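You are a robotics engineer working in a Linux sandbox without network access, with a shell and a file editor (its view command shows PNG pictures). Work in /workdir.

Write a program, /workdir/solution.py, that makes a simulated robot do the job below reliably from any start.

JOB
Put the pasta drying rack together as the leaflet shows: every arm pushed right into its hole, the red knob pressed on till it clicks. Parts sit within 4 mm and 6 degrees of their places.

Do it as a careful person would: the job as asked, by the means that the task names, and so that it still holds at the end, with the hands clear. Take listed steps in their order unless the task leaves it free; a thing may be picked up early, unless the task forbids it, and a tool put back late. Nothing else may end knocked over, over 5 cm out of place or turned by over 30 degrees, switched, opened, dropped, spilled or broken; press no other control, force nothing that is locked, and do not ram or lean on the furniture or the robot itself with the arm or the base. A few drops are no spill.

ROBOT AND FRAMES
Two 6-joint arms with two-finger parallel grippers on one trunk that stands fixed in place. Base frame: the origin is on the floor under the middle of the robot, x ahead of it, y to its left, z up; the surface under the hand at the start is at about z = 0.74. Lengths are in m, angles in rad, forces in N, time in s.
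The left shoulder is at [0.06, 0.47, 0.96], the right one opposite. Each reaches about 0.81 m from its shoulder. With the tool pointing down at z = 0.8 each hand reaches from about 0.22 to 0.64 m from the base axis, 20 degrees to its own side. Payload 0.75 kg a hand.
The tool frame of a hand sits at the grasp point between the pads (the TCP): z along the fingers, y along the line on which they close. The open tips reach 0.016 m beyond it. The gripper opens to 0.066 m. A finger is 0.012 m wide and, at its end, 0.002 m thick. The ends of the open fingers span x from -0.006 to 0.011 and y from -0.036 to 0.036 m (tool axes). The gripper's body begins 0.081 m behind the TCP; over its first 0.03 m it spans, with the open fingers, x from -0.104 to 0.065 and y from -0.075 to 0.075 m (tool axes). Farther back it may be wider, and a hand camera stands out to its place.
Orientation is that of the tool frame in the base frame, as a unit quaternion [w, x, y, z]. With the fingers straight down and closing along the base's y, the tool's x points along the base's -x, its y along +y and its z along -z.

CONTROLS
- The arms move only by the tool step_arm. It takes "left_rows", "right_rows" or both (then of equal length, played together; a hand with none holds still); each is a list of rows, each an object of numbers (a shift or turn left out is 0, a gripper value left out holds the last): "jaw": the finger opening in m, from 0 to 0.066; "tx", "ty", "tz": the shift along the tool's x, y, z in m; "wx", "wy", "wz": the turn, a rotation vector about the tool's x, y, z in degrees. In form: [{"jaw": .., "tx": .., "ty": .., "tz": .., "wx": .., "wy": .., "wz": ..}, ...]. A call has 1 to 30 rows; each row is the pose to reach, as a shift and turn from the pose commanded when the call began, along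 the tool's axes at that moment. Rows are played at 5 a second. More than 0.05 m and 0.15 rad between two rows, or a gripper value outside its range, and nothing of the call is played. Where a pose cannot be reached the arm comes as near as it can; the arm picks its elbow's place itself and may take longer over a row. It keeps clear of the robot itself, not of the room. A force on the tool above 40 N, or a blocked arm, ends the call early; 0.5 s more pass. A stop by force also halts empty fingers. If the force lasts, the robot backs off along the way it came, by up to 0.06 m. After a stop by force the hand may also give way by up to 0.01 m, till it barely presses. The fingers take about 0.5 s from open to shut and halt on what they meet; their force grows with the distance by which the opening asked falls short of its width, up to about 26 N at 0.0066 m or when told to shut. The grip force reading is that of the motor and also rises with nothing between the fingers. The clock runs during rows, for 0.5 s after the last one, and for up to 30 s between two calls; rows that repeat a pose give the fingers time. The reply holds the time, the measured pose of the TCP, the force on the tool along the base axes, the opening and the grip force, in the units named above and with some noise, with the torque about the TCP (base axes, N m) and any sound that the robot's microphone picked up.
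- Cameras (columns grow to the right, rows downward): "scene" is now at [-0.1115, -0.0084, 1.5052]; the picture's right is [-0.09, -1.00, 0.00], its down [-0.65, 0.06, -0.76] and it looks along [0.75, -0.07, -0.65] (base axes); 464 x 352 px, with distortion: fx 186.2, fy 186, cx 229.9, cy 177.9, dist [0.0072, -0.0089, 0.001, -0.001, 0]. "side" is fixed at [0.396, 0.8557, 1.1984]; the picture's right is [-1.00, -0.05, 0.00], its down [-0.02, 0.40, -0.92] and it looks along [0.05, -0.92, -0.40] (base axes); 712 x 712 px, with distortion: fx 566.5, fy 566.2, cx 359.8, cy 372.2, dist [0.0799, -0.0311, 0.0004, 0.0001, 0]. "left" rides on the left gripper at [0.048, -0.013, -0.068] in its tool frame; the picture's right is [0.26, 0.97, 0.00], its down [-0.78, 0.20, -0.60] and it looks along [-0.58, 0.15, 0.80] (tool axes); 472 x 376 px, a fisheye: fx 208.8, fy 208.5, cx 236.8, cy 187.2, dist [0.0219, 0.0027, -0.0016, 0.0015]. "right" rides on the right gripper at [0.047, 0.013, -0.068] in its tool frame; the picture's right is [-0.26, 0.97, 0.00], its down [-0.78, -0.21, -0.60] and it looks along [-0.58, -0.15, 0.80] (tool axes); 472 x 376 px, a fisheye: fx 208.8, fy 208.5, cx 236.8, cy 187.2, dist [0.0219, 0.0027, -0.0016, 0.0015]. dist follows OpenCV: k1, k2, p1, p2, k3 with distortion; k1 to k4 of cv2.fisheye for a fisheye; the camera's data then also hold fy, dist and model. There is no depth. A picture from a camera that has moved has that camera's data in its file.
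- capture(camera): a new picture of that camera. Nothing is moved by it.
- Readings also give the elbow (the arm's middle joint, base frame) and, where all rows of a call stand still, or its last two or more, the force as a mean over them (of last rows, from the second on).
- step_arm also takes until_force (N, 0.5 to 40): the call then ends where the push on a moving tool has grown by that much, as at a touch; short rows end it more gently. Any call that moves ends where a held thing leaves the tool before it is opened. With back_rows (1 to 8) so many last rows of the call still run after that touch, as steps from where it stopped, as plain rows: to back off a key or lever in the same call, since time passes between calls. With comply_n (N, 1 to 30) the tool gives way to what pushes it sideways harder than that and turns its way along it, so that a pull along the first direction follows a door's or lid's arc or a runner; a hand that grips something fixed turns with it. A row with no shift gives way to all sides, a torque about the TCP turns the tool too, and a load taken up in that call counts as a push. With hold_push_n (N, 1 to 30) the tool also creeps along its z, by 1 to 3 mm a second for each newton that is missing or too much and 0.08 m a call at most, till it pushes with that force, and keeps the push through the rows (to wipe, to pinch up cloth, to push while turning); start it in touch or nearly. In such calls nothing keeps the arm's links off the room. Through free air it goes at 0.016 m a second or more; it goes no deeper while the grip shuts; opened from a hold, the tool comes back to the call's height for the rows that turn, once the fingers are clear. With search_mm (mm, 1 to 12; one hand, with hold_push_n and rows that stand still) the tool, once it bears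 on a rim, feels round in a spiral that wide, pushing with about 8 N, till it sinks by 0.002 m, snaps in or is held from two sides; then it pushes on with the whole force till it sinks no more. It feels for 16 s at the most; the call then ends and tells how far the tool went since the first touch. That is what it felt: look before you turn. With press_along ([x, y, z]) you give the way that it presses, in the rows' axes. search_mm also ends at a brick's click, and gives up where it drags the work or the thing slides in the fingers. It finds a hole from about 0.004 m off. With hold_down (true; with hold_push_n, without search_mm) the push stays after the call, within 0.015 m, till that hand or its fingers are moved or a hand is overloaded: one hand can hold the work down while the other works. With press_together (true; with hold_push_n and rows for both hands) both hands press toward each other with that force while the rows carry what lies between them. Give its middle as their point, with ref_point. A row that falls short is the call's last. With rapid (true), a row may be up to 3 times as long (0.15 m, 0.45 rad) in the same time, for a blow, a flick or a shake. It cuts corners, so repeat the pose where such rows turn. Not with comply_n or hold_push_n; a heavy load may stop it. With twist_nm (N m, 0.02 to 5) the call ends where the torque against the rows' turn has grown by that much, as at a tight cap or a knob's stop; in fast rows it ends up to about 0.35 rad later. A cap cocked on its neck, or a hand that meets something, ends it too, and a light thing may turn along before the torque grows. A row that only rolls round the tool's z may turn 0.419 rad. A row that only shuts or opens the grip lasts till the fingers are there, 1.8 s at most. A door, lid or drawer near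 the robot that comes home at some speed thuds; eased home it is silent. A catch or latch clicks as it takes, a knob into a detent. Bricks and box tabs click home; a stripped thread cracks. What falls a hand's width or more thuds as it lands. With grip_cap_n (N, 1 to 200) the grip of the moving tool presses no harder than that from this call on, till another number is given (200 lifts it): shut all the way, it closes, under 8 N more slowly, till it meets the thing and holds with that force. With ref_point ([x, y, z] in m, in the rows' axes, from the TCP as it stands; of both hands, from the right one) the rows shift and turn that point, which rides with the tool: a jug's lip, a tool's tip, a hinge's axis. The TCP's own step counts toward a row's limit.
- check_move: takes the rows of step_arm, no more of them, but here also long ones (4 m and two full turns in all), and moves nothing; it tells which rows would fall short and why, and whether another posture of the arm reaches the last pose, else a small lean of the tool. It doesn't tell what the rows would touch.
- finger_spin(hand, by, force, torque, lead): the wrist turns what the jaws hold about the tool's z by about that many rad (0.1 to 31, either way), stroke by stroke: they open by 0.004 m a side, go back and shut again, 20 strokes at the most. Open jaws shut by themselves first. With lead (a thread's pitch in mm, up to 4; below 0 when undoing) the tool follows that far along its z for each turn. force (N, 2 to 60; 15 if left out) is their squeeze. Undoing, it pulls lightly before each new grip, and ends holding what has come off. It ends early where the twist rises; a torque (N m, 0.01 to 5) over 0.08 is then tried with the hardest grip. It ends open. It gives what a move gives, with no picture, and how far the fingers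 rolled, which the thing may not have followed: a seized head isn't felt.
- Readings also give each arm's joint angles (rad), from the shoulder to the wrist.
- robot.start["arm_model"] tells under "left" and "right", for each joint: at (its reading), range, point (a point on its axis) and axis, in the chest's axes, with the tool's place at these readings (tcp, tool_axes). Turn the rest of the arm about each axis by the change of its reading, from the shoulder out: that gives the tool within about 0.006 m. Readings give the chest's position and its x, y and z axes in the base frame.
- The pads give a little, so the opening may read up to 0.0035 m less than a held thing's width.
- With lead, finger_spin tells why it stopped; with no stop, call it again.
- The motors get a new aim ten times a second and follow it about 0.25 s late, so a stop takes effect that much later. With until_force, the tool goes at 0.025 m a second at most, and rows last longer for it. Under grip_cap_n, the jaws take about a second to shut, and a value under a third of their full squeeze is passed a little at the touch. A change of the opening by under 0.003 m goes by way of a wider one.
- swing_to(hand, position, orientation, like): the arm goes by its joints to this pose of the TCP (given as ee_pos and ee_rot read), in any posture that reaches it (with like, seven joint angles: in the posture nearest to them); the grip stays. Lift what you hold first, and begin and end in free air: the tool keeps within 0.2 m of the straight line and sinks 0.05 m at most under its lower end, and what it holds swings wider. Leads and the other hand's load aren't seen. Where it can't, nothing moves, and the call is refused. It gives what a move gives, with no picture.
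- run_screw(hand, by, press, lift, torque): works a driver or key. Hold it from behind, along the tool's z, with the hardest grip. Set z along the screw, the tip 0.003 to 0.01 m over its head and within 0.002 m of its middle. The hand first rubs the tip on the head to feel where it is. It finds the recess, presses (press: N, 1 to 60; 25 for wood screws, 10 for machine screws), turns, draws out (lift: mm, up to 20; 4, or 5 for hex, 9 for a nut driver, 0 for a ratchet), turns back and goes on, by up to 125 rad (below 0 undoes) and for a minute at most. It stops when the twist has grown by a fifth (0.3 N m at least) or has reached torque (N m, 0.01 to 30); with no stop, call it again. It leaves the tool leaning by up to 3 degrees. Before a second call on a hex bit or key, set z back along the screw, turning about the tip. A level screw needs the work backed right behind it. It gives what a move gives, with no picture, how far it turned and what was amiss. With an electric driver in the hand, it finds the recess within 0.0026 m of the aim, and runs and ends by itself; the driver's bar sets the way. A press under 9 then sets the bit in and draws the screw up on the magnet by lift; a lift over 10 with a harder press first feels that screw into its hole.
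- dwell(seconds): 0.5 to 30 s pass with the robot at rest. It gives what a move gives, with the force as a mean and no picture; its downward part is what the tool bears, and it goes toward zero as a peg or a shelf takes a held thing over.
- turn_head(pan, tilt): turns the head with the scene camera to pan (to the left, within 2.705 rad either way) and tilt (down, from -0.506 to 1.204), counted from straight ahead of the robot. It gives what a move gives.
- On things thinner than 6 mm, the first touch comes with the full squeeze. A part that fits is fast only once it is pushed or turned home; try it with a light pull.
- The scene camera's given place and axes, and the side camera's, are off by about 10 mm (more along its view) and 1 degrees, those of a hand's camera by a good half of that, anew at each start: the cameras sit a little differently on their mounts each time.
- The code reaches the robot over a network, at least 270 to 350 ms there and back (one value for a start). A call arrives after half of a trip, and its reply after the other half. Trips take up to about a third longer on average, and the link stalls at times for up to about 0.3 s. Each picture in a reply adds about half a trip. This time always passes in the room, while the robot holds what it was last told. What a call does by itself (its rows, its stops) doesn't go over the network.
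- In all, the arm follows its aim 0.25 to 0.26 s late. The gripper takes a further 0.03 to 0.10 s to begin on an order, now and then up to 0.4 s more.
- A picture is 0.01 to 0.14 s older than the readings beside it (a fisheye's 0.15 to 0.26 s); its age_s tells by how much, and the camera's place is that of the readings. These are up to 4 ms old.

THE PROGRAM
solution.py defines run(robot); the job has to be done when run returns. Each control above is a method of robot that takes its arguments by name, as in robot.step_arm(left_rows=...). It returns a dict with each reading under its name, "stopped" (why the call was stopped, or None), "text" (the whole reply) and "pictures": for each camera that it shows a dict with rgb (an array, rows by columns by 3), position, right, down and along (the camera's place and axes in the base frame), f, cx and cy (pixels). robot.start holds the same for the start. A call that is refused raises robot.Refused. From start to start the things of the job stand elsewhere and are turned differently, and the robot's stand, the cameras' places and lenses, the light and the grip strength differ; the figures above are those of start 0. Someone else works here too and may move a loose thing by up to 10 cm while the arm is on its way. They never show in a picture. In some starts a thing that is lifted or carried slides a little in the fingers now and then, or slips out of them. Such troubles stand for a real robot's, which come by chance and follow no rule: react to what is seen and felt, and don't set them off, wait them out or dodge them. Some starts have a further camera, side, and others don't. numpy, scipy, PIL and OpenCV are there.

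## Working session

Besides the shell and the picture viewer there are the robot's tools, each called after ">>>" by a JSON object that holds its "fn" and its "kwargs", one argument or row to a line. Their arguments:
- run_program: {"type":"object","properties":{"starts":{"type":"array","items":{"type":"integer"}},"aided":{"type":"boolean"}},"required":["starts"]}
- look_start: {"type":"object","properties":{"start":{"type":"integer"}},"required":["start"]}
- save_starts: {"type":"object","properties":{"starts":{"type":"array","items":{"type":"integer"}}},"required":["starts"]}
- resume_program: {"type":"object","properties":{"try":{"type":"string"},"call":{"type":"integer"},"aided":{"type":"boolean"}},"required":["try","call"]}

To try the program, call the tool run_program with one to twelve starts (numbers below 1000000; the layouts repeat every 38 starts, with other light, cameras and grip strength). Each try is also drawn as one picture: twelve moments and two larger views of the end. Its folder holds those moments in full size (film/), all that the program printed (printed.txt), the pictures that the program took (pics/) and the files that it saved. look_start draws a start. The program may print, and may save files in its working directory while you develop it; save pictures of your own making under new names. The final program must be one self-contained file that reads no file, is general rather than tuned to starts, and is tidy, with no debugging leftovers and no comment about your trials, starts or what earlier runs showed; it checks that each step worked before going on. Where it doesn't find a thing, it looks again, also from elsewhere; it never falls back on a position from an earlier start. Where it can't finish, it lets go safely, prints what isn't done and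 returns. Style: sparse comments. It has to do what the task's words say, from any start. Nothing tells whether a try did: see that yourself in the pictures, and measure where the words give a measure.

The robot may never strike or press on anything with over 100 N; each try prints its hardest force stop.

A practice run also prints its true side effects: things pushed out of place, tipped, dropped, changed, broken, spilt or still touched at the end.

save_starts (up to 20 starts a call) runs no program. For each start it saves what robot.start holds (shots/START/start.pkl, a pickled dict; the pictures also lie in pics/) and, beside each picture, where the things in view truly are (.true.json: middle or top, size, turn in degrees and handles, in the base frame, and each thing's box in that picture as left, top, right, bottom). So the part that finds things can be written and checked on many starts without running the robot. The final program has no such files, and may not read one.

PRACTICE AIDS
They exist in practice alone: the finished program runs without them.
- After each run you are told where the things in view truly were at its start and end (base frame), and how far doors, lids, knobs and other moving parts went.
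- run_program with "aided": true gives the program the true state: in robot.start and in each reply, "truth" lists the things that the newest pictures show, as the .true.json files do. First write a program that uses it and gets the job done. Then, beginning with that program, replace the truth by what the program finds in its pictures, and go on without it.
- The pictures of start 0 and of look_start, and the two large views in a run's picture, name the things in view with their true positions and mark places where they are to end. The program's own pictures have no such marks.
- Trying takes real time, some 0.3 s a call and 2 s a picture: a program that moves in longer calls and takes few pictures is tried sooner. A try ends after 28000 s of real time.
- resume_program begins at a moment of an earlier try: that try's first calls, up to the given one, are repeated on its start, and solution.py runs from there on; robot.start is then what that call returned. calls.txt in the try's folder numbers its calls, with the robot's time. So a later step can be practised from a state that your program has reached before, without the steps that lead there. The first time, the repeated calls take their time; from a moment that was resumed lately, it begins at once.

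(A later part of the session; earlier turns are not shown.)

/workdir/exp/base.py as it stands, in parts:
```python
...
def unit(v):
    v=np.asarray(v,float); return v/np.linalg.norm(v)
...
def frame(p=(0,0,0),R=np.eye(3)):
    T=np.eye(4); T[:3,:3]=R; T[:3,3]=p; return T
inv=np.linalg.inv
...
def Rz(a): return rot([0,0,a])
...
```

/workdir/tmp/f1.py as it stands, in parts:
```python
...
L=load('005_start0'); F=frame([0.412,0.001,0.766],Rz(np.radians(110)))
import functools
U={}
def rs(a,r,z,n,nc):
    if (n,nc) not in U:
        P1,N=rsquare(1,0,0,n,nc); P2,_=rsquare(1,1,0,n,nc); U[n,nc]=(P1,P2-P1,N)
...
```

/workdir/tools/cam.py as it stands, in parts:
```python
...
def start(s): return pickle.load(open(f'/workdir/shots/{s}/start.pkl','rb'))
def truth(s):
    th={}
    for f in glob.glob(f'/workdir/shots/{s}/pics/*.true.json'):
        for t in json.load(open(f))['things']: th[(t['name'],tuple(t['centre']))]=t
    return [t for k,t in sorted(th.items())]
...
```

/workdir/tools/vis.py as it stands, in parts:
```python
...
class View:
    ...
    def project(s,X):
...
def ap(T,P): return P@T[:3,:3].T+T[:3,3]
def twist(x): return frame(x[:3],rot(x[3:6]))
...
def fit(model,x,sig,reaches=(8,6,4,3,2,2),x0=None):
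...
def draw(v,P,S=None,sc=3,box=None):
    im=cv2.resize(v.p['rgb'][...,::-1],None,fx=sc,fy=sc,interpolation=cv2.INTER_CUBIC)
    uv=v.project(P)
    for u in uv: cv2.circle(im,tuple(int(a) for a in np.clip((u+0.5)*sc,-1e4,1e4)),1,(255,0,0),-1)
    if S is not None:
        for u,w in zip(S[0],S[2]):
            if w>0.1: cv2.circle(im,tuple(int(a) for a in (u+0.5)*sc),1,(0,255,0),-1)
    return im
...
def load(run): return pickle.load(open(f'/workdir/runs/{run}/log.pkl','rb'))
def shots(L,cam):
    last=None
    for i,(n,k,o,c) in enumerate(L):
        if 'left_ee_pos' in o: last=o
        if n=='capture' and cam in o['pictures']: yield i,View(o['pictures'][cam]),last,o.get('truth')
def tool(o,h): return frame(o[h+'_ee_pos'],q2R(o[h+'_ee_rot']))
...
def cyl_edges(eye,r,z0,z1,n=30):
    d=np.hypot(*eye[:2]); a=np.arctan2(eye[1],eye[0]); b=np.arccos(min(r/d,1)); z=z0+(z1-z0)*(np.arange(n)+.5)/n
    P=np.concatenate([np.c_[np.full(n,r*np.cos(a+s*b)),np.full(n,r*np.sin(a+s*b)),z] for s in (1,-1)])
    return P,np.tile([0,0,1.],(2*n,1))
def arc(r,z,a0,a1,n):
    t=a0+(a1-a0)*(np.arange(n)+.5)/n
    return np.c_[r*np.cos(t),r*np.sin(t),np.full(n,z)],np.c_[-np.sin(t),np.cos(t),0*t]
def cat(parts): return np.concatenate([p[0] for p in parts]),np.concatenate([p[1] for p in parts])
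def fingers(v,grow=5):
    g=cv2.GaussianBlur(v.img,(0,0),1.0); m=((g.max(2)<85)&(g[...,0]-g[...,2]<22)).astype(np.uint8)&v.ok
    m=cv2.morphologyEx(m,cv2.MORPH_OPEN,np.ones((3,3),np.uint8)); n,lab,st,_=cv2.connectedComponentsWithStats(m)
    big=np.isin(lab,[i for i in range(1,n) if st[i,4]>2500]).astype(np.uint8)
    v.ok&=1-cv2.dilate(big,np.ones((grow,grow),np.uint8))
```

View /workdir/tmp/a.png

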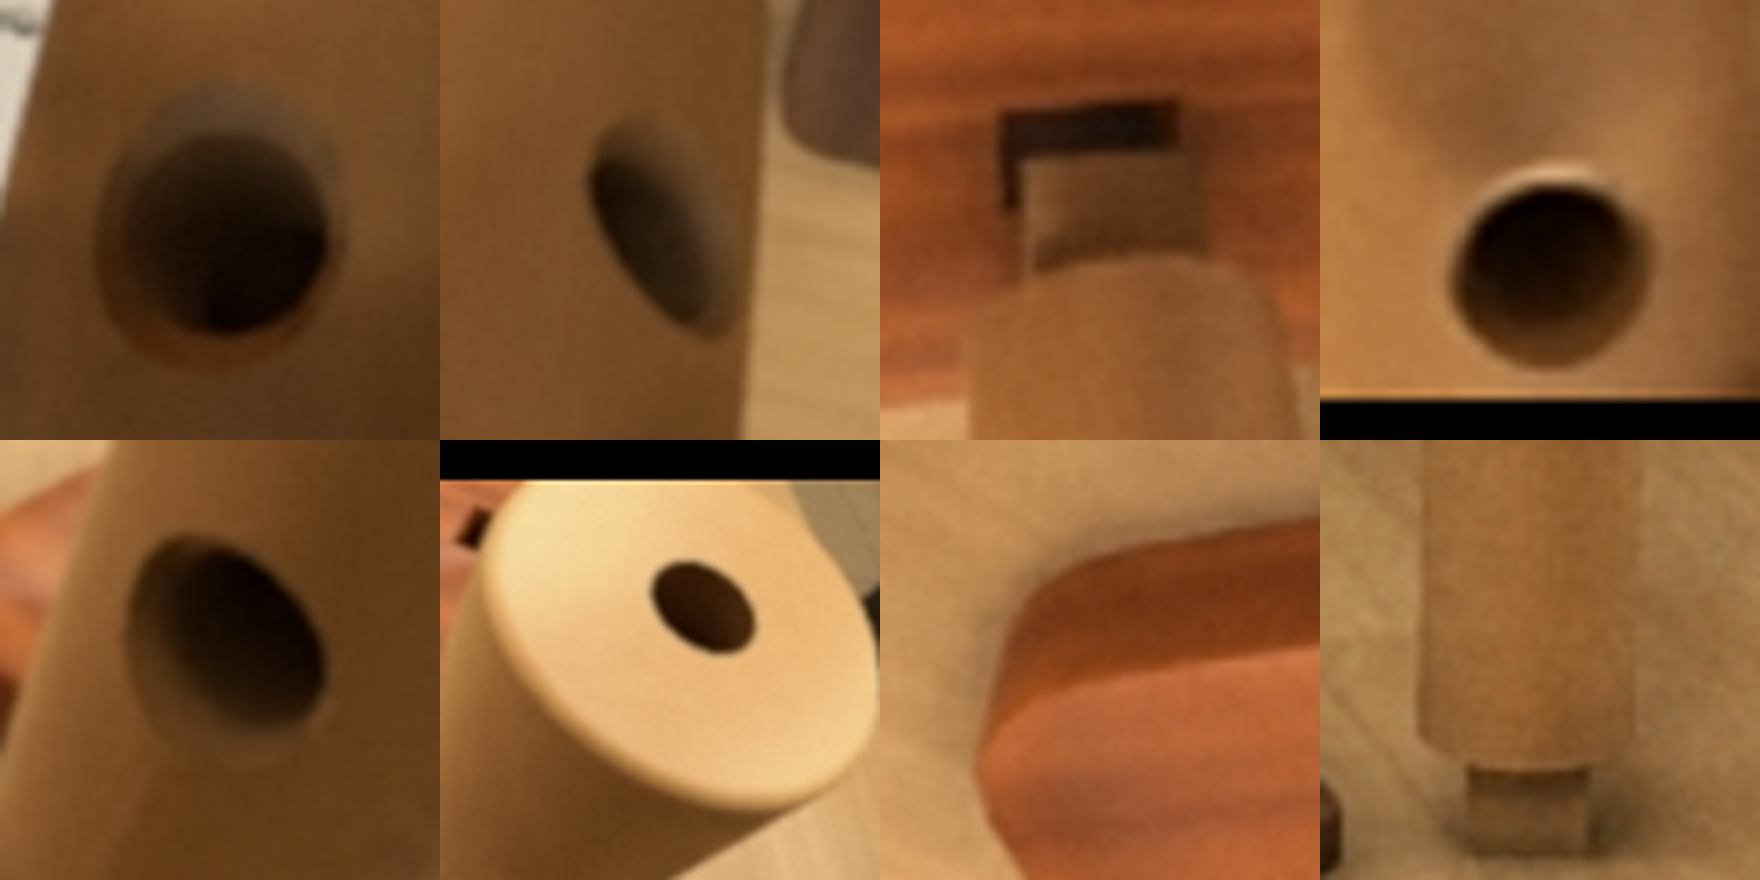

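```bash
cd /workdir; cat > tmp/f3.py <<'E'
import sys; sys.path.insert(0,'tools'); sys.path.insert(0,'tmp')
from vis import *
from f1 import rs
names='z0 dz alpha rb s0 k ten tl sock bev fbev r0'.split()
g0=np.array([0.104,0.0164,np.radians(15),0.0063,-0.004,0.4,0.011,0.02,0.0115,0.001,0.001,0.005])
gs=np.array([.002,.001,.2,.001,.003,.3,.002,.002,.002,.001,.002,.002])
def hole(g,i,n=16):
    z0,dz,al,rb,s0,k=g[:6]; u=np.array([np.cos(al),0,np.sin(al)]); e1=np.array([0,1.,0]); e2=np.cross(u,e1); S=np.array([0.02,0,z0+i*dz])
    out=[]
    for dt in (0,1e-3):
        t=np.arange(n)*2*np.pi/n+dt; e=np.cos(t)[:,None]*e1+np.sin(t)[:,None]*e2; s=np.zeros(n)
        for _ in range(8):
            P=S+s[:,None]*u+(rb+k*np.maximum(s-s0,0))[:,None]*e; s-=np.hypot(P[:,0],P[:,1])-0.02
        out.append((P,S+s0*u+rb*e))
    R=Rz(np.radians(135*i)).T
    return out[0][0]@R,(out[1][0]-out[0][0])@R*1e5,out[0][1]@R,(out[1][1]-out[0][1])@R*1e5,(k*u-e)@R
def postedges(T,Ts,g,ten):
    eye=inv(T)[:3,3]; es=inv(Ts)[:3,3]; a=np.arctan2(es[1],es[0]); zb=g[7]; bev=g[9]
    parts=[cyl_edges(eye,0.02,0.024,0.242),arc(0.02-bev,zb,a-1.1,a+1.1,10)]
    if es[2]>0.255: parts+=[arc(0.02-bev,0.245,a+np.pi-1.1,a+np.pi+1.1,12),arc(g[11],0.245,0,2*np.pi,12)]
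    else: parts+=[arc(0.02,0.245-bev,a-1.1,a+1.1,12)]
    for i in range(8):
        O,dO,I,dI,N=hole(g,i); O0,_,I0,_,N0=hole(g0,i); w=es-O0; w/=np.linalg.norm(w,axis=1,keepdims=True)
        f=(w[:,:2]*O0[:,:2]).sum(1)/0.02
        if f.mean()<0.55: continue
        parts.append((O[f>0.3],dO[f>0.3])); m=(w*N0).sum(1)>0.1; parts.append((I[m],dI[m]))
    if ten:
        for k in range(4):
            R=Rz(k*np.pi/2).T; e=es@R.T
            if e[0]>0.03: parts.append((np.c_[np.full(5,g[6]),np.linspace(-.008,.008,5),np.zeros(5)]@R,np.tile([0,1.,0],(5,1))@R))
            if (e[0]>0.011)!=(e[1]>0.011): parts.append((np.c_[np.full(4,g[6]),np.full(4,g[6]),np.linspace(0.002,0.009,4)]@R,np.tile([0,0,1.],(4,1))))
    P,D=cat(parts); return ap(T,P),D@T[:3,:3].T
V=[]
for run,F,idx in (('009_start30',frame([0.514,0.197,0.74],Rz(np.radians(94))),[0,1,2,3,6,7,10,11,12,13]),('004_start0',frame([0.695,0.236,0.74],Rz(np.radians(-60))),[0,1,2]),('010_start30',frame([0.514,0.197,0.74],Rz(np.radians(94))),[0,1])):
  L=[l+(None,)*(4-len(l)) for l in load(run)]; S=list(shots(L,'left'))
  for j in idx: V.append((S[j][1],F,False))
L=load('010_start30'); S=list(shots(L,'right'))
V.append((S[1][1],frame([0.435,0.022,0.771],Rz(np.radians(51))),True))
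for s in (2,3,5,6,7,9,11,14,23,32,36):
    import cam; d=cam.start(s); t=cam.get(cam.truth(s),'rack post')[0]
    V.append((View(d['pictures']['side']),frame(np.array(t['centre'])-[0,0,0.1225],Rz(np.radians(t['yaw']))),True))
C=frame([0,0,0.14]); TT=[]
for v,F,ten in V:
    if v.fish: fingers(v)
    T0=inv(v.T)@F; best=None; mk=lambda x:T0@C@twist(x)@inv(C); rr=(-.006,0,.006) if v.fish else (-.02,-.01,0,.01,.02)
    eye=unit(inv(T0)[:3,3]*[1,1,0]); side=np.cross(eye,[0,0,1])
    for dx in rr:
      for dz in rr:
        x,inf=fit(lambda x,xs:[(v,*postedges(mk(x),mk(xs),g0,ten))],np.r_[side*dx+[0,0,dz],0,0,0],[.01]*3+[.05,.05,.03],(8,5,3,2),np.zeros(6))
        if best is None or inf['inl']>best[1]['inl']: best=x,inf
    print(best[1]['inl'].round(2),end=' ')
    if best[1]['inl']>0.6: TT.append((v,mk(best[0]),ten))
pickle.dump(TT,open('tmp/TT.pkl','wb'))
n=len(g0); X=[np.zeros(6) for t in TT]; g=g0.copy()
for it in range(6):
    Hs=np.diag(gs**-2.); bs=(g0-g)/gs**2
    for j,(v,T,ten) in enumerate(TT):
        mk=lambda x:T@C@twist(x)@inv(C)
        X[j],inf=fit(lambda x,xs:[(v,*postedges(mk(x),mk(xs),g,ten))],X[j],[.01]*3+[.05]*3,(2,1.5),np.zeros(6))
        x=np.r_[g,X[j]]; S=inf['S'][0]
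        res=lambda x:((v.project(postedges(mk(x[n:]),mk(X[j]),x[:n],ten)[0])-S[0])*S[1]).sum(1)
        try: r=res(x)
        except ValueError: continue
        J=np.stack([(res(x+np.eye(n+6)[i]*1e-5)-r)/1e-5 for i in range(n+6)],1); w=S[2]/(1+(r/0.6)**2)**2
        H=J.T@(J*w[:,None]); bb=-J.T@(w*r); K=H[:n,n:]@inv(H[n:,n:]+np.diag([1e4]*3+[400]*3))
        Hs+=(H[:n,:n]-K@H[n:,:n])*10; bs+=(bb[:n]-K@bb[n:])*10
    g=g+np.linalg.solve(Hs,bs); print({k:round(a*(57.3 if k=='alpha' else 1 if k=='k' else 1000),2) for k,a in zip(names,g.tolist())})
ims=[]
for j,(v,T,ten) in enumerate(TT[:16]):
    if j in(1,10,11,13,14,15):
        Tn=T@C@twist(X[j])@inv(C); ims.append(draw(v,postedges(Tn,Tn,g,ten)[0],None,3)[:,450:1000])
cv2.imwrite('tmp/a.png',np.hstack(ims[2:]))
E
time python3 tmp/f3.py
```

```text
0.74 0.79 0.85 0.81 0.84 0.99 0.84 0.78 0.71 0.53 0.76 0.84 0.54 0.81 0.54 0.6 0.89 0.84 0.87 0.77 0.84 0.84 0.83 0.87 0.83 0.89 0.82 {'z0': 103.76, 'dz': 16.46, 'alpha': 15.31, 'rb': 6.33, 's0': -3.98, 'k': 0.37, 'ten': 11.0, 'tl': 19.78, 'sock': 11.5, 'bev': 0.81, 'fbev': 1.0, 'r0': 4.98}
{'z0': 103.55, 'dz': 16.51, 'alpha': 15.8, 'rb': 6.37, 's0': -4.0, 'k': 0.35, 'ten': 10.99, 'tl': 19.71, 'sock': 11.5, 'bev': 0.67, 'fbev': 1.0, 'r0': 4.98}
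{'z0': 103.41, 'dz': 16.54, 'alpha': 16.33, 'rb': 6.4, 's0': -4.0, 'k': 0.33, 'ten': 10.99, 'tl': 19.68, 'sock': 11.5, 'bev': 0.59, 'fbev': 1.0, 'r0': 4.99}
{'z0': 103.33, 'dz': 16.57, 'alpha': 16.93, 'rb': 6.43, 's0': -4.0, 'k': 0.31, 'ten': 10.99, 'tl': 19.65, 'sock': 11.5, 'bev': 0.54, 'fbev': 1.0, 'r0': 4.99}
{'z0': 103.27, 'dz': 16.59, 'alpha': 17.55, 'rb': 6.47, 's0': -4.0, 'k': 0.3, 'ten': 10.99, 'tl': 19.63, 'sock': 11.5, 'bev': 0.5, 'fbev': 1.0, 'r0': 5.0}
{'z0': 103.2, 'dz': 16.6, 'alpha': 18.62, 'rb': 6.5, 's0': -3.98, 'k': 0.28, 'ten': 11.0, 'tl': 19.62, 'sock': 11.5, 'bev': 0.45, 'fbev': 1.0, 'r0': 5.0}Traceback (most recent call last):
  File "/workdir/tmp/f3.py", line 72, in <module>
    cv2.imwrite('tmp/a.png',np.hstack(ims[2:]))
                            ~~~~~~~~~^^^^^^^^^
    return _nx.concatenate(arrs, 1, dtype=dtype, casting=casting)
           ~~~~~~~~~~~~~~~^^^^^^^^^^^^^^^^^^^^^^^^^^^^^^^^^^^^^^^
ValueError: all the input array dimensions except for the concatenation axis must match exactly, but along dimension 0, the array at index 0 has size 1128 and the array at index 1 has size 2136

real	1m21.160s
user	1m18.108s
sys	0m0.619s
```

```bash
cd /workdir; python3 - <<'E'
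s=open('tmp/f3.py').read()
s=s.replace("def hole(g,i,n=16):","import functools\ndef hole(g,i): return hole_(tuple(g[:6]),i)\n@functools.lru_cache(None)\ndef hole_(g,i,n=20):")
s=s.replace("g0=np.array([0.104,0.0164,np.radians(15),0.0063,-0.004,0.4,0.011,0.02,0.0115,0.001,0.001,0.005])","g0=np.array([0.1031,0.0166,np.radians(float(sys.argv[1])),0.0065,-0.004,0.27,0.011,0.0197,0.0115,0.0005,0.001,0.005])")
s=s.replace("best[1]['inl']>0.6","best[1]['inl']>0.5").replace("range(6):\n    Hs","range(10):\n    Hs").replace("for s in (2,3,5,6,7,9,11,14,23,32,36)","for s in (3,6,7)").replace("; print({k","\n    if it%3==0: print({k")
s=s[:s.index("ims=[]")]+'''
ims=[]
for j,(v,T,ten) in enumerate(TT[:16]):
    if j in(1,2,10,11,12,13,14,15):
        Tn=T@C@twist(X[j])@inv(C); eye=inv(Tn)[:3,3]
        i=max(range(8),key=lambda i:unit(eye-hole(g,i)[0].mean(0))@unit(hole(g,i)[0].mean(0)*[1,1,0]) if v.ok[tuple(np.clip(v.project(ap(Tn,hole(g,i)[0].mean(0)))[::-1].astype(int),0,375))] else -1)
        c=((v.project(ap(Tn,hole(g,i)[0].mean(0)))+.5)*7).astype(int)
        im=cv2.copyMakeBorder(draw(v,postedges(Tn,Tn,g,ten)[0],None,7),200,200,200,200,0); ims.append(im[c[1]:c[1]+400,c[0]:c[0]+400])
cv2.imwrite('tmp/a.png',np.vstack([np.hstack(ims[:4]),np.hstack(ims[4:])]))
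'''
open('tmp/f3.py','w').write(s)
E
python3 tmp/f3.py 30 & python3 tmp/f3.py 20; wait
```

```text
0.74 0.78 0.85 0.86 0.88 0.99 0.84 0.81 0.7 0.51 0.75 0.84 0.53 0.77 0.57 0.65 0.82 0.83 0.8 {'z0': 103.08, 'dz': 16.64, 'alpha': 22.2, 'rb': 6.6, 's0': -4.11, 'k': 0.22, 'ten': 11.05, 'tl': 19.49, 'sock': 11.5, 'bev': 0.41, 'fbev': 1.0, 'r0': 5.01}
{'z0': 103.17, 'dz': 16.68, 'alpha': 26.93, 'rb': 6.79, 's0': -3.89, 'k': 0.16, 'ten': 11.07, 'tl': 19.41, 'sock': 11.5, 'bev': 0.27, 'fbev': 1.0, 'r0': 5.02}
{'z0': 103.33, 'dz': 16.69, 'alpha': 28.98, 'rb': 6.87, 's0': -3.54, 'k': 0.13, 'ten': 11.08, 'tl': 19.54, 'sock': 11.5, 'bev': 0.23, 'fbev': 1.0, 'r0': 5.02}
{'z0': 103.52, 'dz': 16.68, 'alpha': 29.22, 'rb': 6.93, 's0': -3.37, 'k': 0.12, 'ten': 11.1, 'tl': 19.6, 'sock': 11.5, 'bev': 0.21, 'fbev': 1.0, 'r0': 5.02}
0.77 0.79 0.81 0.86 0.88 0.99 0.85 0.8 0.7 0.48 0.86 0.82 0.51 0.8 0.56 0.65 0.82 0.77 0.78 {'z0': 103.09, 'dz': 16.64, 'alpha': 30.93, 'rb': 6.54, 's0': -3.97, 'k': 0.23, 'ten': 11.08, 'tl': 19.6, 'sock': 11.5, 'bev': 0.45, 'fbev': 1.0, 'r0': 5.02}
{'z0': 102.92, 'dz': 16.69, 'alpha': 30.04, 'rb': 6.57, 's0': -3.76, 'k': 0.2, 'ten': 11.1, 'tl': 19.56, 'sock': 11.5, 'bev': 0.39, 'fbev': 1.0, 'r0': 5.03}
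{'z0': 102.99, 'dz': 16.69, 'alpha': 29.08, 'rb': 6.64, 's0': -3.58, 'k': 0.2, 'ten': 11.1, 'tl': 19.6, 'sock': 11.5, 'bev': 0.29, 'fbev': 1.0, 'r0': 5.03}
{'z0': 103.09, 'dz': 16.69, 'alpha': 28.45, 'rb': 6.7, 's0': -3.44, 'k': 0.2, 'ten': 11.1, 'tl': 19.64, 'sock': 11.5, 'bev': 0.26, 'fbev': 1.0, 'r0': 5.03}Traceback (most recent call last):
  File "/workdir/tmp/f3.py", line 80, in <module>
    cv2.imwrite('tmp/a.png',np.vstack([np.hstack(ims[:4]),np.hstack(ims[4:])]))
                                                          ~~~~~~~~~^^^^^^^^^
    return _nx.concatenate(arrs, 1, dtype=dtype, casting=casting)
           ~~~~~~~~~~~~~~~^^^^^^^^^^^^^^^^^^^^^^^^^^^^^^^^^^^^^^^
ValueError: all the input array dimensions except for the concatenation axis must match exactly, but along dimension 0, the array at index 0 has size 0 and the array at index 1 has size 400
Traceback (most recent call last):
  File "/workdir/tmp/f3.py", line 80, in <module>
    cv2.imwrite('tmp/a.png',np.vstack([np.hstack(ims[:4]),np.hstack(ims[4:])]))
                                       ~~~~~~~~~^^^^^^^^^
ValueError: all the input array dimensions except for the concatenation axis must match exactly, but along dimension 0, the array at index 0 has size 400 and the array at index 3 has size 0
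```

View /workdir/tmp/a.png

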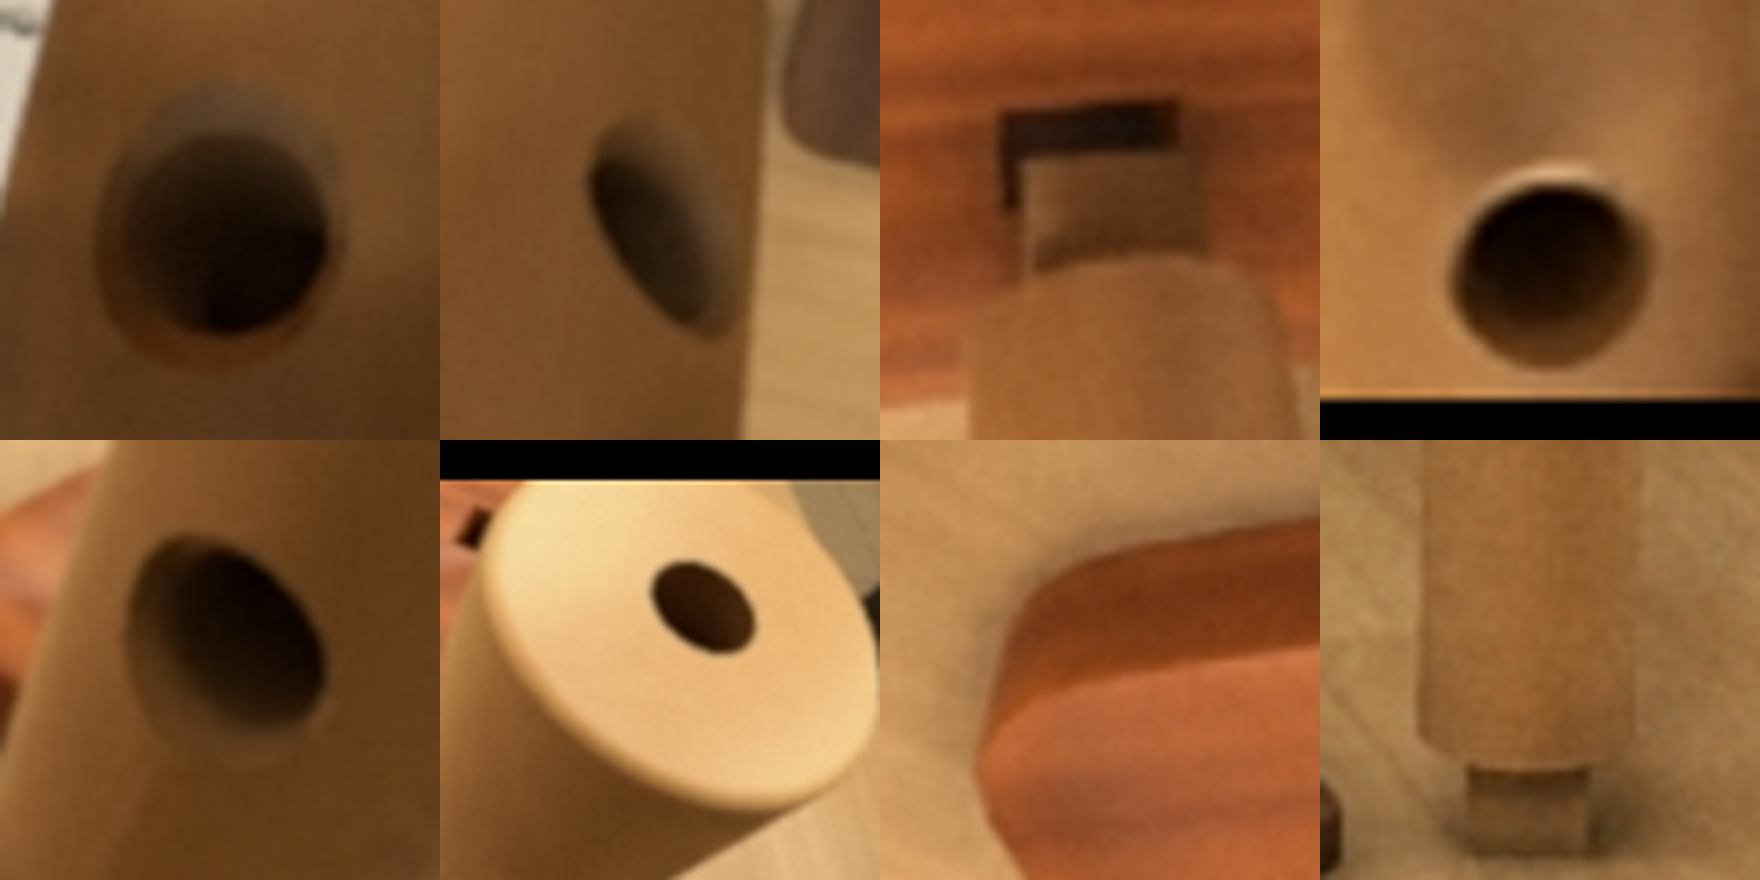

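```bash
cd /workdir
cat > tmp/f4.py <<'E'
import sys; sys.path.insert(0,'tools')
from vis import *
import cam
ims=[]
for h in ('left','right'):
    M=[]
    for s in range(40):
        d=cam.start(s); v=View(d['pictures'][h]); M.append(v.img)
        X=inv(tool(d,h))@v.T
        if s<2: print(X[:3].ravel(), d[h+'_width'])
    im=np.median(M,0).astype(np.uint8); v.p=dict(v.p,rgb=np.clip(im*1.5,0,255).astype(np.uint8))
    P=np.array([[x,y,z] for x in (-.006,.006) for y in (-.033,.033,-.035,.035) for z in (0.016,)]+[[0,0,0],[0,0.033,0],[0,-0.033,0]])
    ims.append(draw(v,ap(inv(X),P),None,2)[200:])
d=cam.start(3)
ims+=[cv2.resize(np.clip(d['pictures'][h]['rgb'][100:,:,::-1]*2.,0,255).astype(np.uint8),None,fx=2,fy=2) for h in ('left','right')]
cv2.imwrite('tmp/a.png',np.vstack([np.hstack(ims[:2]),np.hstack(ims[2:])]))
E
python3 tmp/f4.py
```

```text
[ 0.2555 -0.7764 -0.5762  0.0473  0.9668  0.2043  0.1534 -0.0128 -0.0014 -0.5963  0.8028 -0.0673] 0.066
[ 0.257  -0.7746 -0.5778  0.0456  0.9664  0.2064  0.1531 -0.0122  0.0007 -0.5978  0.8017 -0.0642] 0.0659
[-0.2569 -0.7769 -0.5749  0.0469  0.9664 -0.2064 -0.153   0.0124  0.0002 -0.5949  0.8038 -0.0674] 0.066
[-0.2546 -0.7753 -0.578   0.048   0.967  -0.2042 -0.1521  0.0126 -0.0001 -0.5977  0.8017 -0.0674] 0.0659
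```

View /workdir/tmp/a.png

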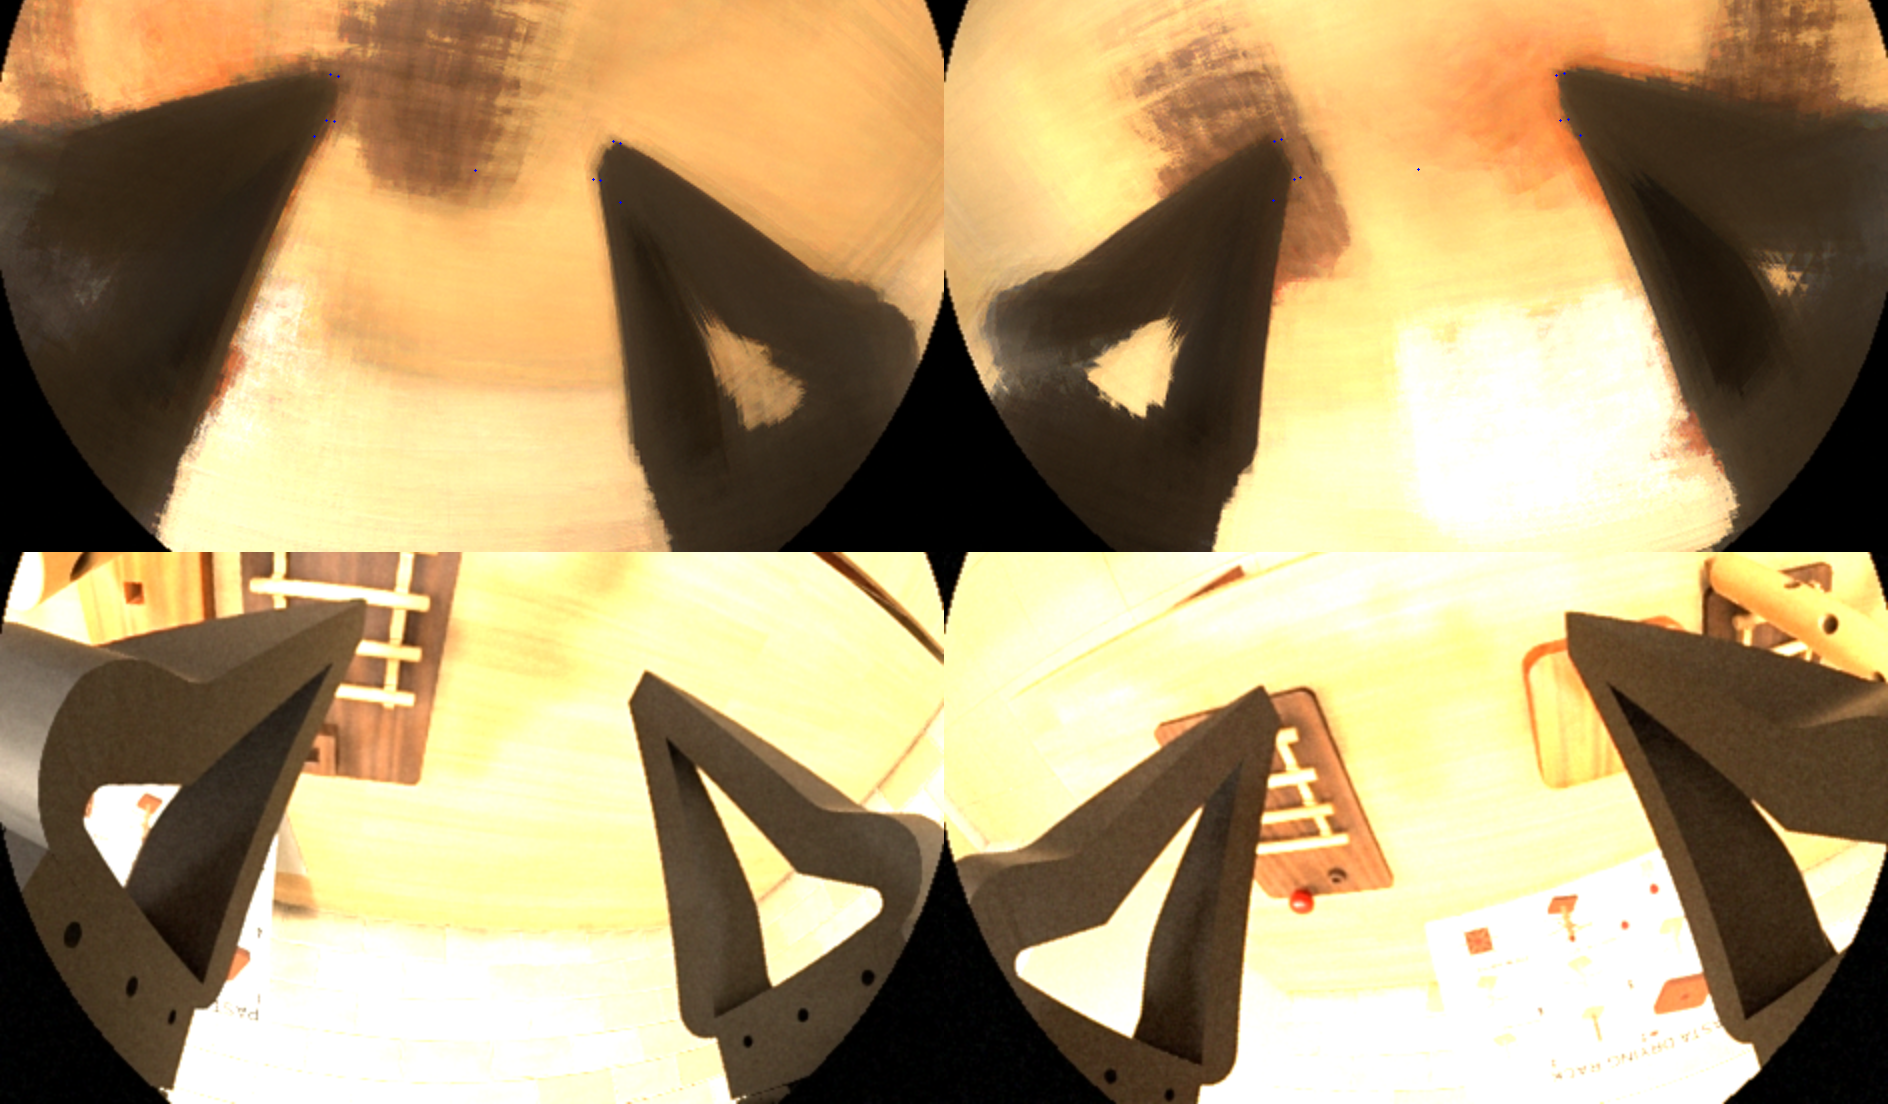

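```bash
cd /workdir; ls; cat exp/base.py; ls runs; ls start0/pics
```

```text
exp
pics
runs
shots
solution.py
start0
tmp
tools
import numpy as np, cv2, pickle, time
from scipy.spatial.transform import Rotation as Rot
np.set_printoptions(precision=4, suppress=True, linewidth=160)
def unit(v):
    v=np.asarray(v,float); return v/np.linalg.norm(v)
def q2R(q): return Rot.from_quat([q[1],q[2],q[3],q[0]]).as_matrix()
def R2q(R):
    q=Rot.from_matrix(R).as_quat(); return [float(q[3]),float(q[0]),float(q[1]),float(q[2])]
def rot(v): return Rot.from_rotvec(v).as_matrix()
def rv(R): return Rot.from_matrix(R[:3,:3]).as_rotvec()
def frame(p=(0,0,0),R=np.eye(3)):
    T=np.eye(4); T[:3,:3]=R; T[:3,3]=p; return T
inv=np.linalg.inv
def toolR(az,pitch,roll=0):
    a,p=np.radians([az,pitch]); z=np.array([np.cos(a)*np.cos(p),np.sin(a)*np.cos(p),-np.sin(p)])
    y=np.array([-np.sin(a),np.cos(a),0]); R=np.c_[np.cross(y,z),y,z]
    return R@rot([0,0,np.radians(roll)])
L1,L2,L3,OFF=0.30594,0.3,0.2,0.1974
LO=np.array([-3.054,-1.815,0.035,-3.054,-1.833,-3.054]); HI=np.array([3.054,1.2217,3.107,3.054,2.199,3.054])
def Rz(a): return rot([0,0,a])
def Ry(a): return rot([0,a,0])
def fk(h,q):
    M=np.diag([1,-1 if h=='left' else 1,1.])
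    e=np.array([0.06,-0.47,0.96])+Rz(q[0])@Ry(q[1]+OFF)[:,2]*L1
    F=Rz(q[0])@Ry(q[1]+q[2]); w=e+F[:,2]*L2
    R=F@Rz(q[3])@Ry(q[4])@Rz(q[5])
    return frame(M@(w+R[:,2]*L3),M@R@M)
def ik(h,T,flip=False):
    M=np.diag([1,-1 if h=='left' else 1,1.]); R=M@T[:3,:3]@M
    w=M@T[:3,3]-R[:,2]*L3-[0.06,-0.47,0.96]; d=np.linalg.norm(w)
    if d>L1+L2-1e-4: return None
    q1=np.arctan2(w[1],w[0]); a=np.arctan2(np.hypot(w[0],w[1]),w[2])
    u=a-np.arccos((L1*L1+d*d-L2*L2)/(2*L1*d)); f=a+np.arccos((L2*L2+d*d-L1*L1)/(2*L2*d))
    W=(Rz(q1)@Ry(f)).T@R; s=-1 if flip else 1
    q=np.array([q1,u-OFF,f-u+OFF,np.arctan2(s*W[1,2],s*W[0,2]),s*np.arccos(np.clip(W[2,2],-1,1)),np.arctan2(s*W[2,1],-s*W[2,0])])
    return q if np.all(q>LO) and np.all(q<HI) else None
LOG=[]
class Rb:
    def __init__(s,robot):
        s.r=robot; s.last=robot.start; LOG.append(('start',{},robot.start,None)); s.cmd={h:s.pose(h) for h in ('left','right')}; s.truth=robot.start.get('truth')
    def call(s,name,**k):
        try: o=getattr(s.r,name)(**k)
        except s.r.Refused as e:
            print('REFUSED',name,e); return None
        if 'left_ee_pos' in o: s.last=o
        s.truth=o.get('truth',s.truth)
        LOG.append((name,k,o,{h:s.cmd[h].copy() for h in s.cmd}))
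        if o.get('stopped'): print('stopped',name,o['stopped'])
        ex=[l for l in o['text'].split('\n') if not l.startswith(('t:','left_','right_','chest','head','taken','left joints allow','right joints allow'))]
        if ex: print(len(LOG)-1,'NOTE',ex)
        return o
    def pose(s,h): return frame(s.last[h+'_ee_pos'],q2R(s.last[h+'_ee_rot']))
    def q(s,h): return np.delete(s.last[h+'_joint angles'],2)
    def swing(s,h,T,**k):
        s.cmd[h]=T.copy()
        return s.call('swing_to',hand=h,position=[float(x) for x in T[:3,3]],orientation=R2q(T[:3,:3]),**k)
    def play(s,paths,jaw=None,**k):
        n=max(len(p) for p in paths.values())
        for i in range(0,n,30):
            a={}; old={}
            for h,p in paths.items():
                p=(list(p)+[p[-1]]*n)[:n][i:i+30]; rows=[]
                for T in p:
                    D=inv(s.cmd[h])@T
                    r=dict(zip(['tx','ty','tz','wx','wy','wz'],[float(x) for x in np.r_[D[:3,3],np.degrees(rv(D))]]))
                    if jaw is not None: r['jaw']=jaw
                    rows.append(r)
                a[h+'_rows']=rows; old[h]=s.cmd[h]; s.cmd[h]=p[-1].copy()
            o=s.call('step_arm',**a,**k)
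            if o is None: s.cmd.update(old); return None
        return o
    def seg(s,A,B,step=0.025,astep=0.12):
        d=B[:3,3]-A[:3,3]; w=rv(A[:3,:3].T@B[:3,:3])
        n=int(max(1,np.ceil(np.linalg.norm(d)/step),np.ceil(np.linalg.norm(w)/astep)))
        return [frame(A[:3,3]+d*i/n,A[:3,:3]@rot(w*i/n)) for i in range(1,n+1)]
    def line(s,h,T,jaw=None,step=0.025,hold=0,**k):
        return s.play({h:s.seg(s.cmd[h],T,step)+[T]*hold},jaw,**k)
    def joint(s,h,T,jaw=None,hold=0):
        a=ik(h,s.cmd[h]); b=ik(h,T)
        if b is None: print('no ik',T[:3,3]); return None
        n=int(np.ceil(np.abs(b-a).max()/0.06))+1
        while n>1:
            p=[fk(h,a+(b-a)*i/(n-1)) for i in range(n)]
            if max(max(np.linalg.norm(B[:3,3]-A[:3,3])/0.04,np.linalg.norm(rv(inv(A)@B))/0.13) for A,B in zip(p,p[1:]))<1: break
            n+=2
        return s.play({h:p[1:]+[T]*(1+hold)},jaw)
    def jaw(s,h,j,**k): return s.play({h:[s.cmd[h]]*2},j,**k)
    def cap(s,c): return s.call('capture',camera=c)
    def err(s,h):
        P=s.pose(h); C=s.cmd[h]
        return np.r_[(P[:3,3]-C[:3,3])*1000,np.degrees(rv(P[:3,:3]@C[:3,:3].T))].round(1)
    def thing(s,n): return [t for t in s.truth if t['name']==n]
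def save(): pickle.dump(LOG,open('log.pkl','wb'))
def band(q):
    e=L1*np.sin(q[1]+OFF); F=Ry(q[1]+q[2]); w=e+L2*F[0,2]; t=w+L3*(F@Rz(q[3])@Ry(q[4]))[0,2]
    a=(e+w+t)/3; b=(w+t)/2-e
    up=np.array([-1.5,13*a,-11+38*b,-4,0.3,-0.8])/1000; dn=np.array([0.6,3.6+77*a,3+32*b,-1.4,4.2,0.2])/1000
    return up,dn
def settle(b,h,T,tol=0.0008,n=8,jaw=None,pr=False):
    qd=ik(h,T); up,dn=band(qd); bias=np.zeros(6)
    for i in range(n):
        P=b.pose(h); q=ik(h,P); dq=qd-q; err=np.linalg.norm(P[:3,3]-T[:3,3])
        if pr: print(' settle',((P[:3,3]-T[:3,3])*1000).round(1),(dq*1000).round(0))
        if err<tol and np.abs(dq).max()<0.02: return i
        if i: bias+=np.where((np.abs(last)>0.002)|(np.arange(6)!=1),0.7,0.7)*np.clip(dq,-0.01,0.01)
        s=np.clip(dq/0.002,-1,1); last=dq
        C=fk(h,qd+bias-((up+dn)/2+s*(up-dn)/2))
        b.line(h,C,jaw,step=0.015)
    return n
def track(b,h,T,step=0.01,jaw=None,**k):
    path=b.seg(b.pose(h),T,step); Q=np.array([ik(h,P) for P in [b.pose(h)]+path]); out=[]
    for q0,q in zip(Q,Q[1:]):
        up,dn=band(q); s=np.clip((q-q0)/0.001,-1,1); out.append(fk(h,q-((up+dn)/2+s*(up-dn)/2)))
    return b.play({h:b.seg(b.cmd[h],out[0],0.045)+out[1:]},jaw,**k)
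002_start1
004_start0
005_start0
006_start0
006_start2
007_start0
008_start0
009_start30
010_start30
000_left.json
000_left.png
000_right.json
000_right.png
000_scene.json
000_scene.png
000_side.json
000_side.png
```

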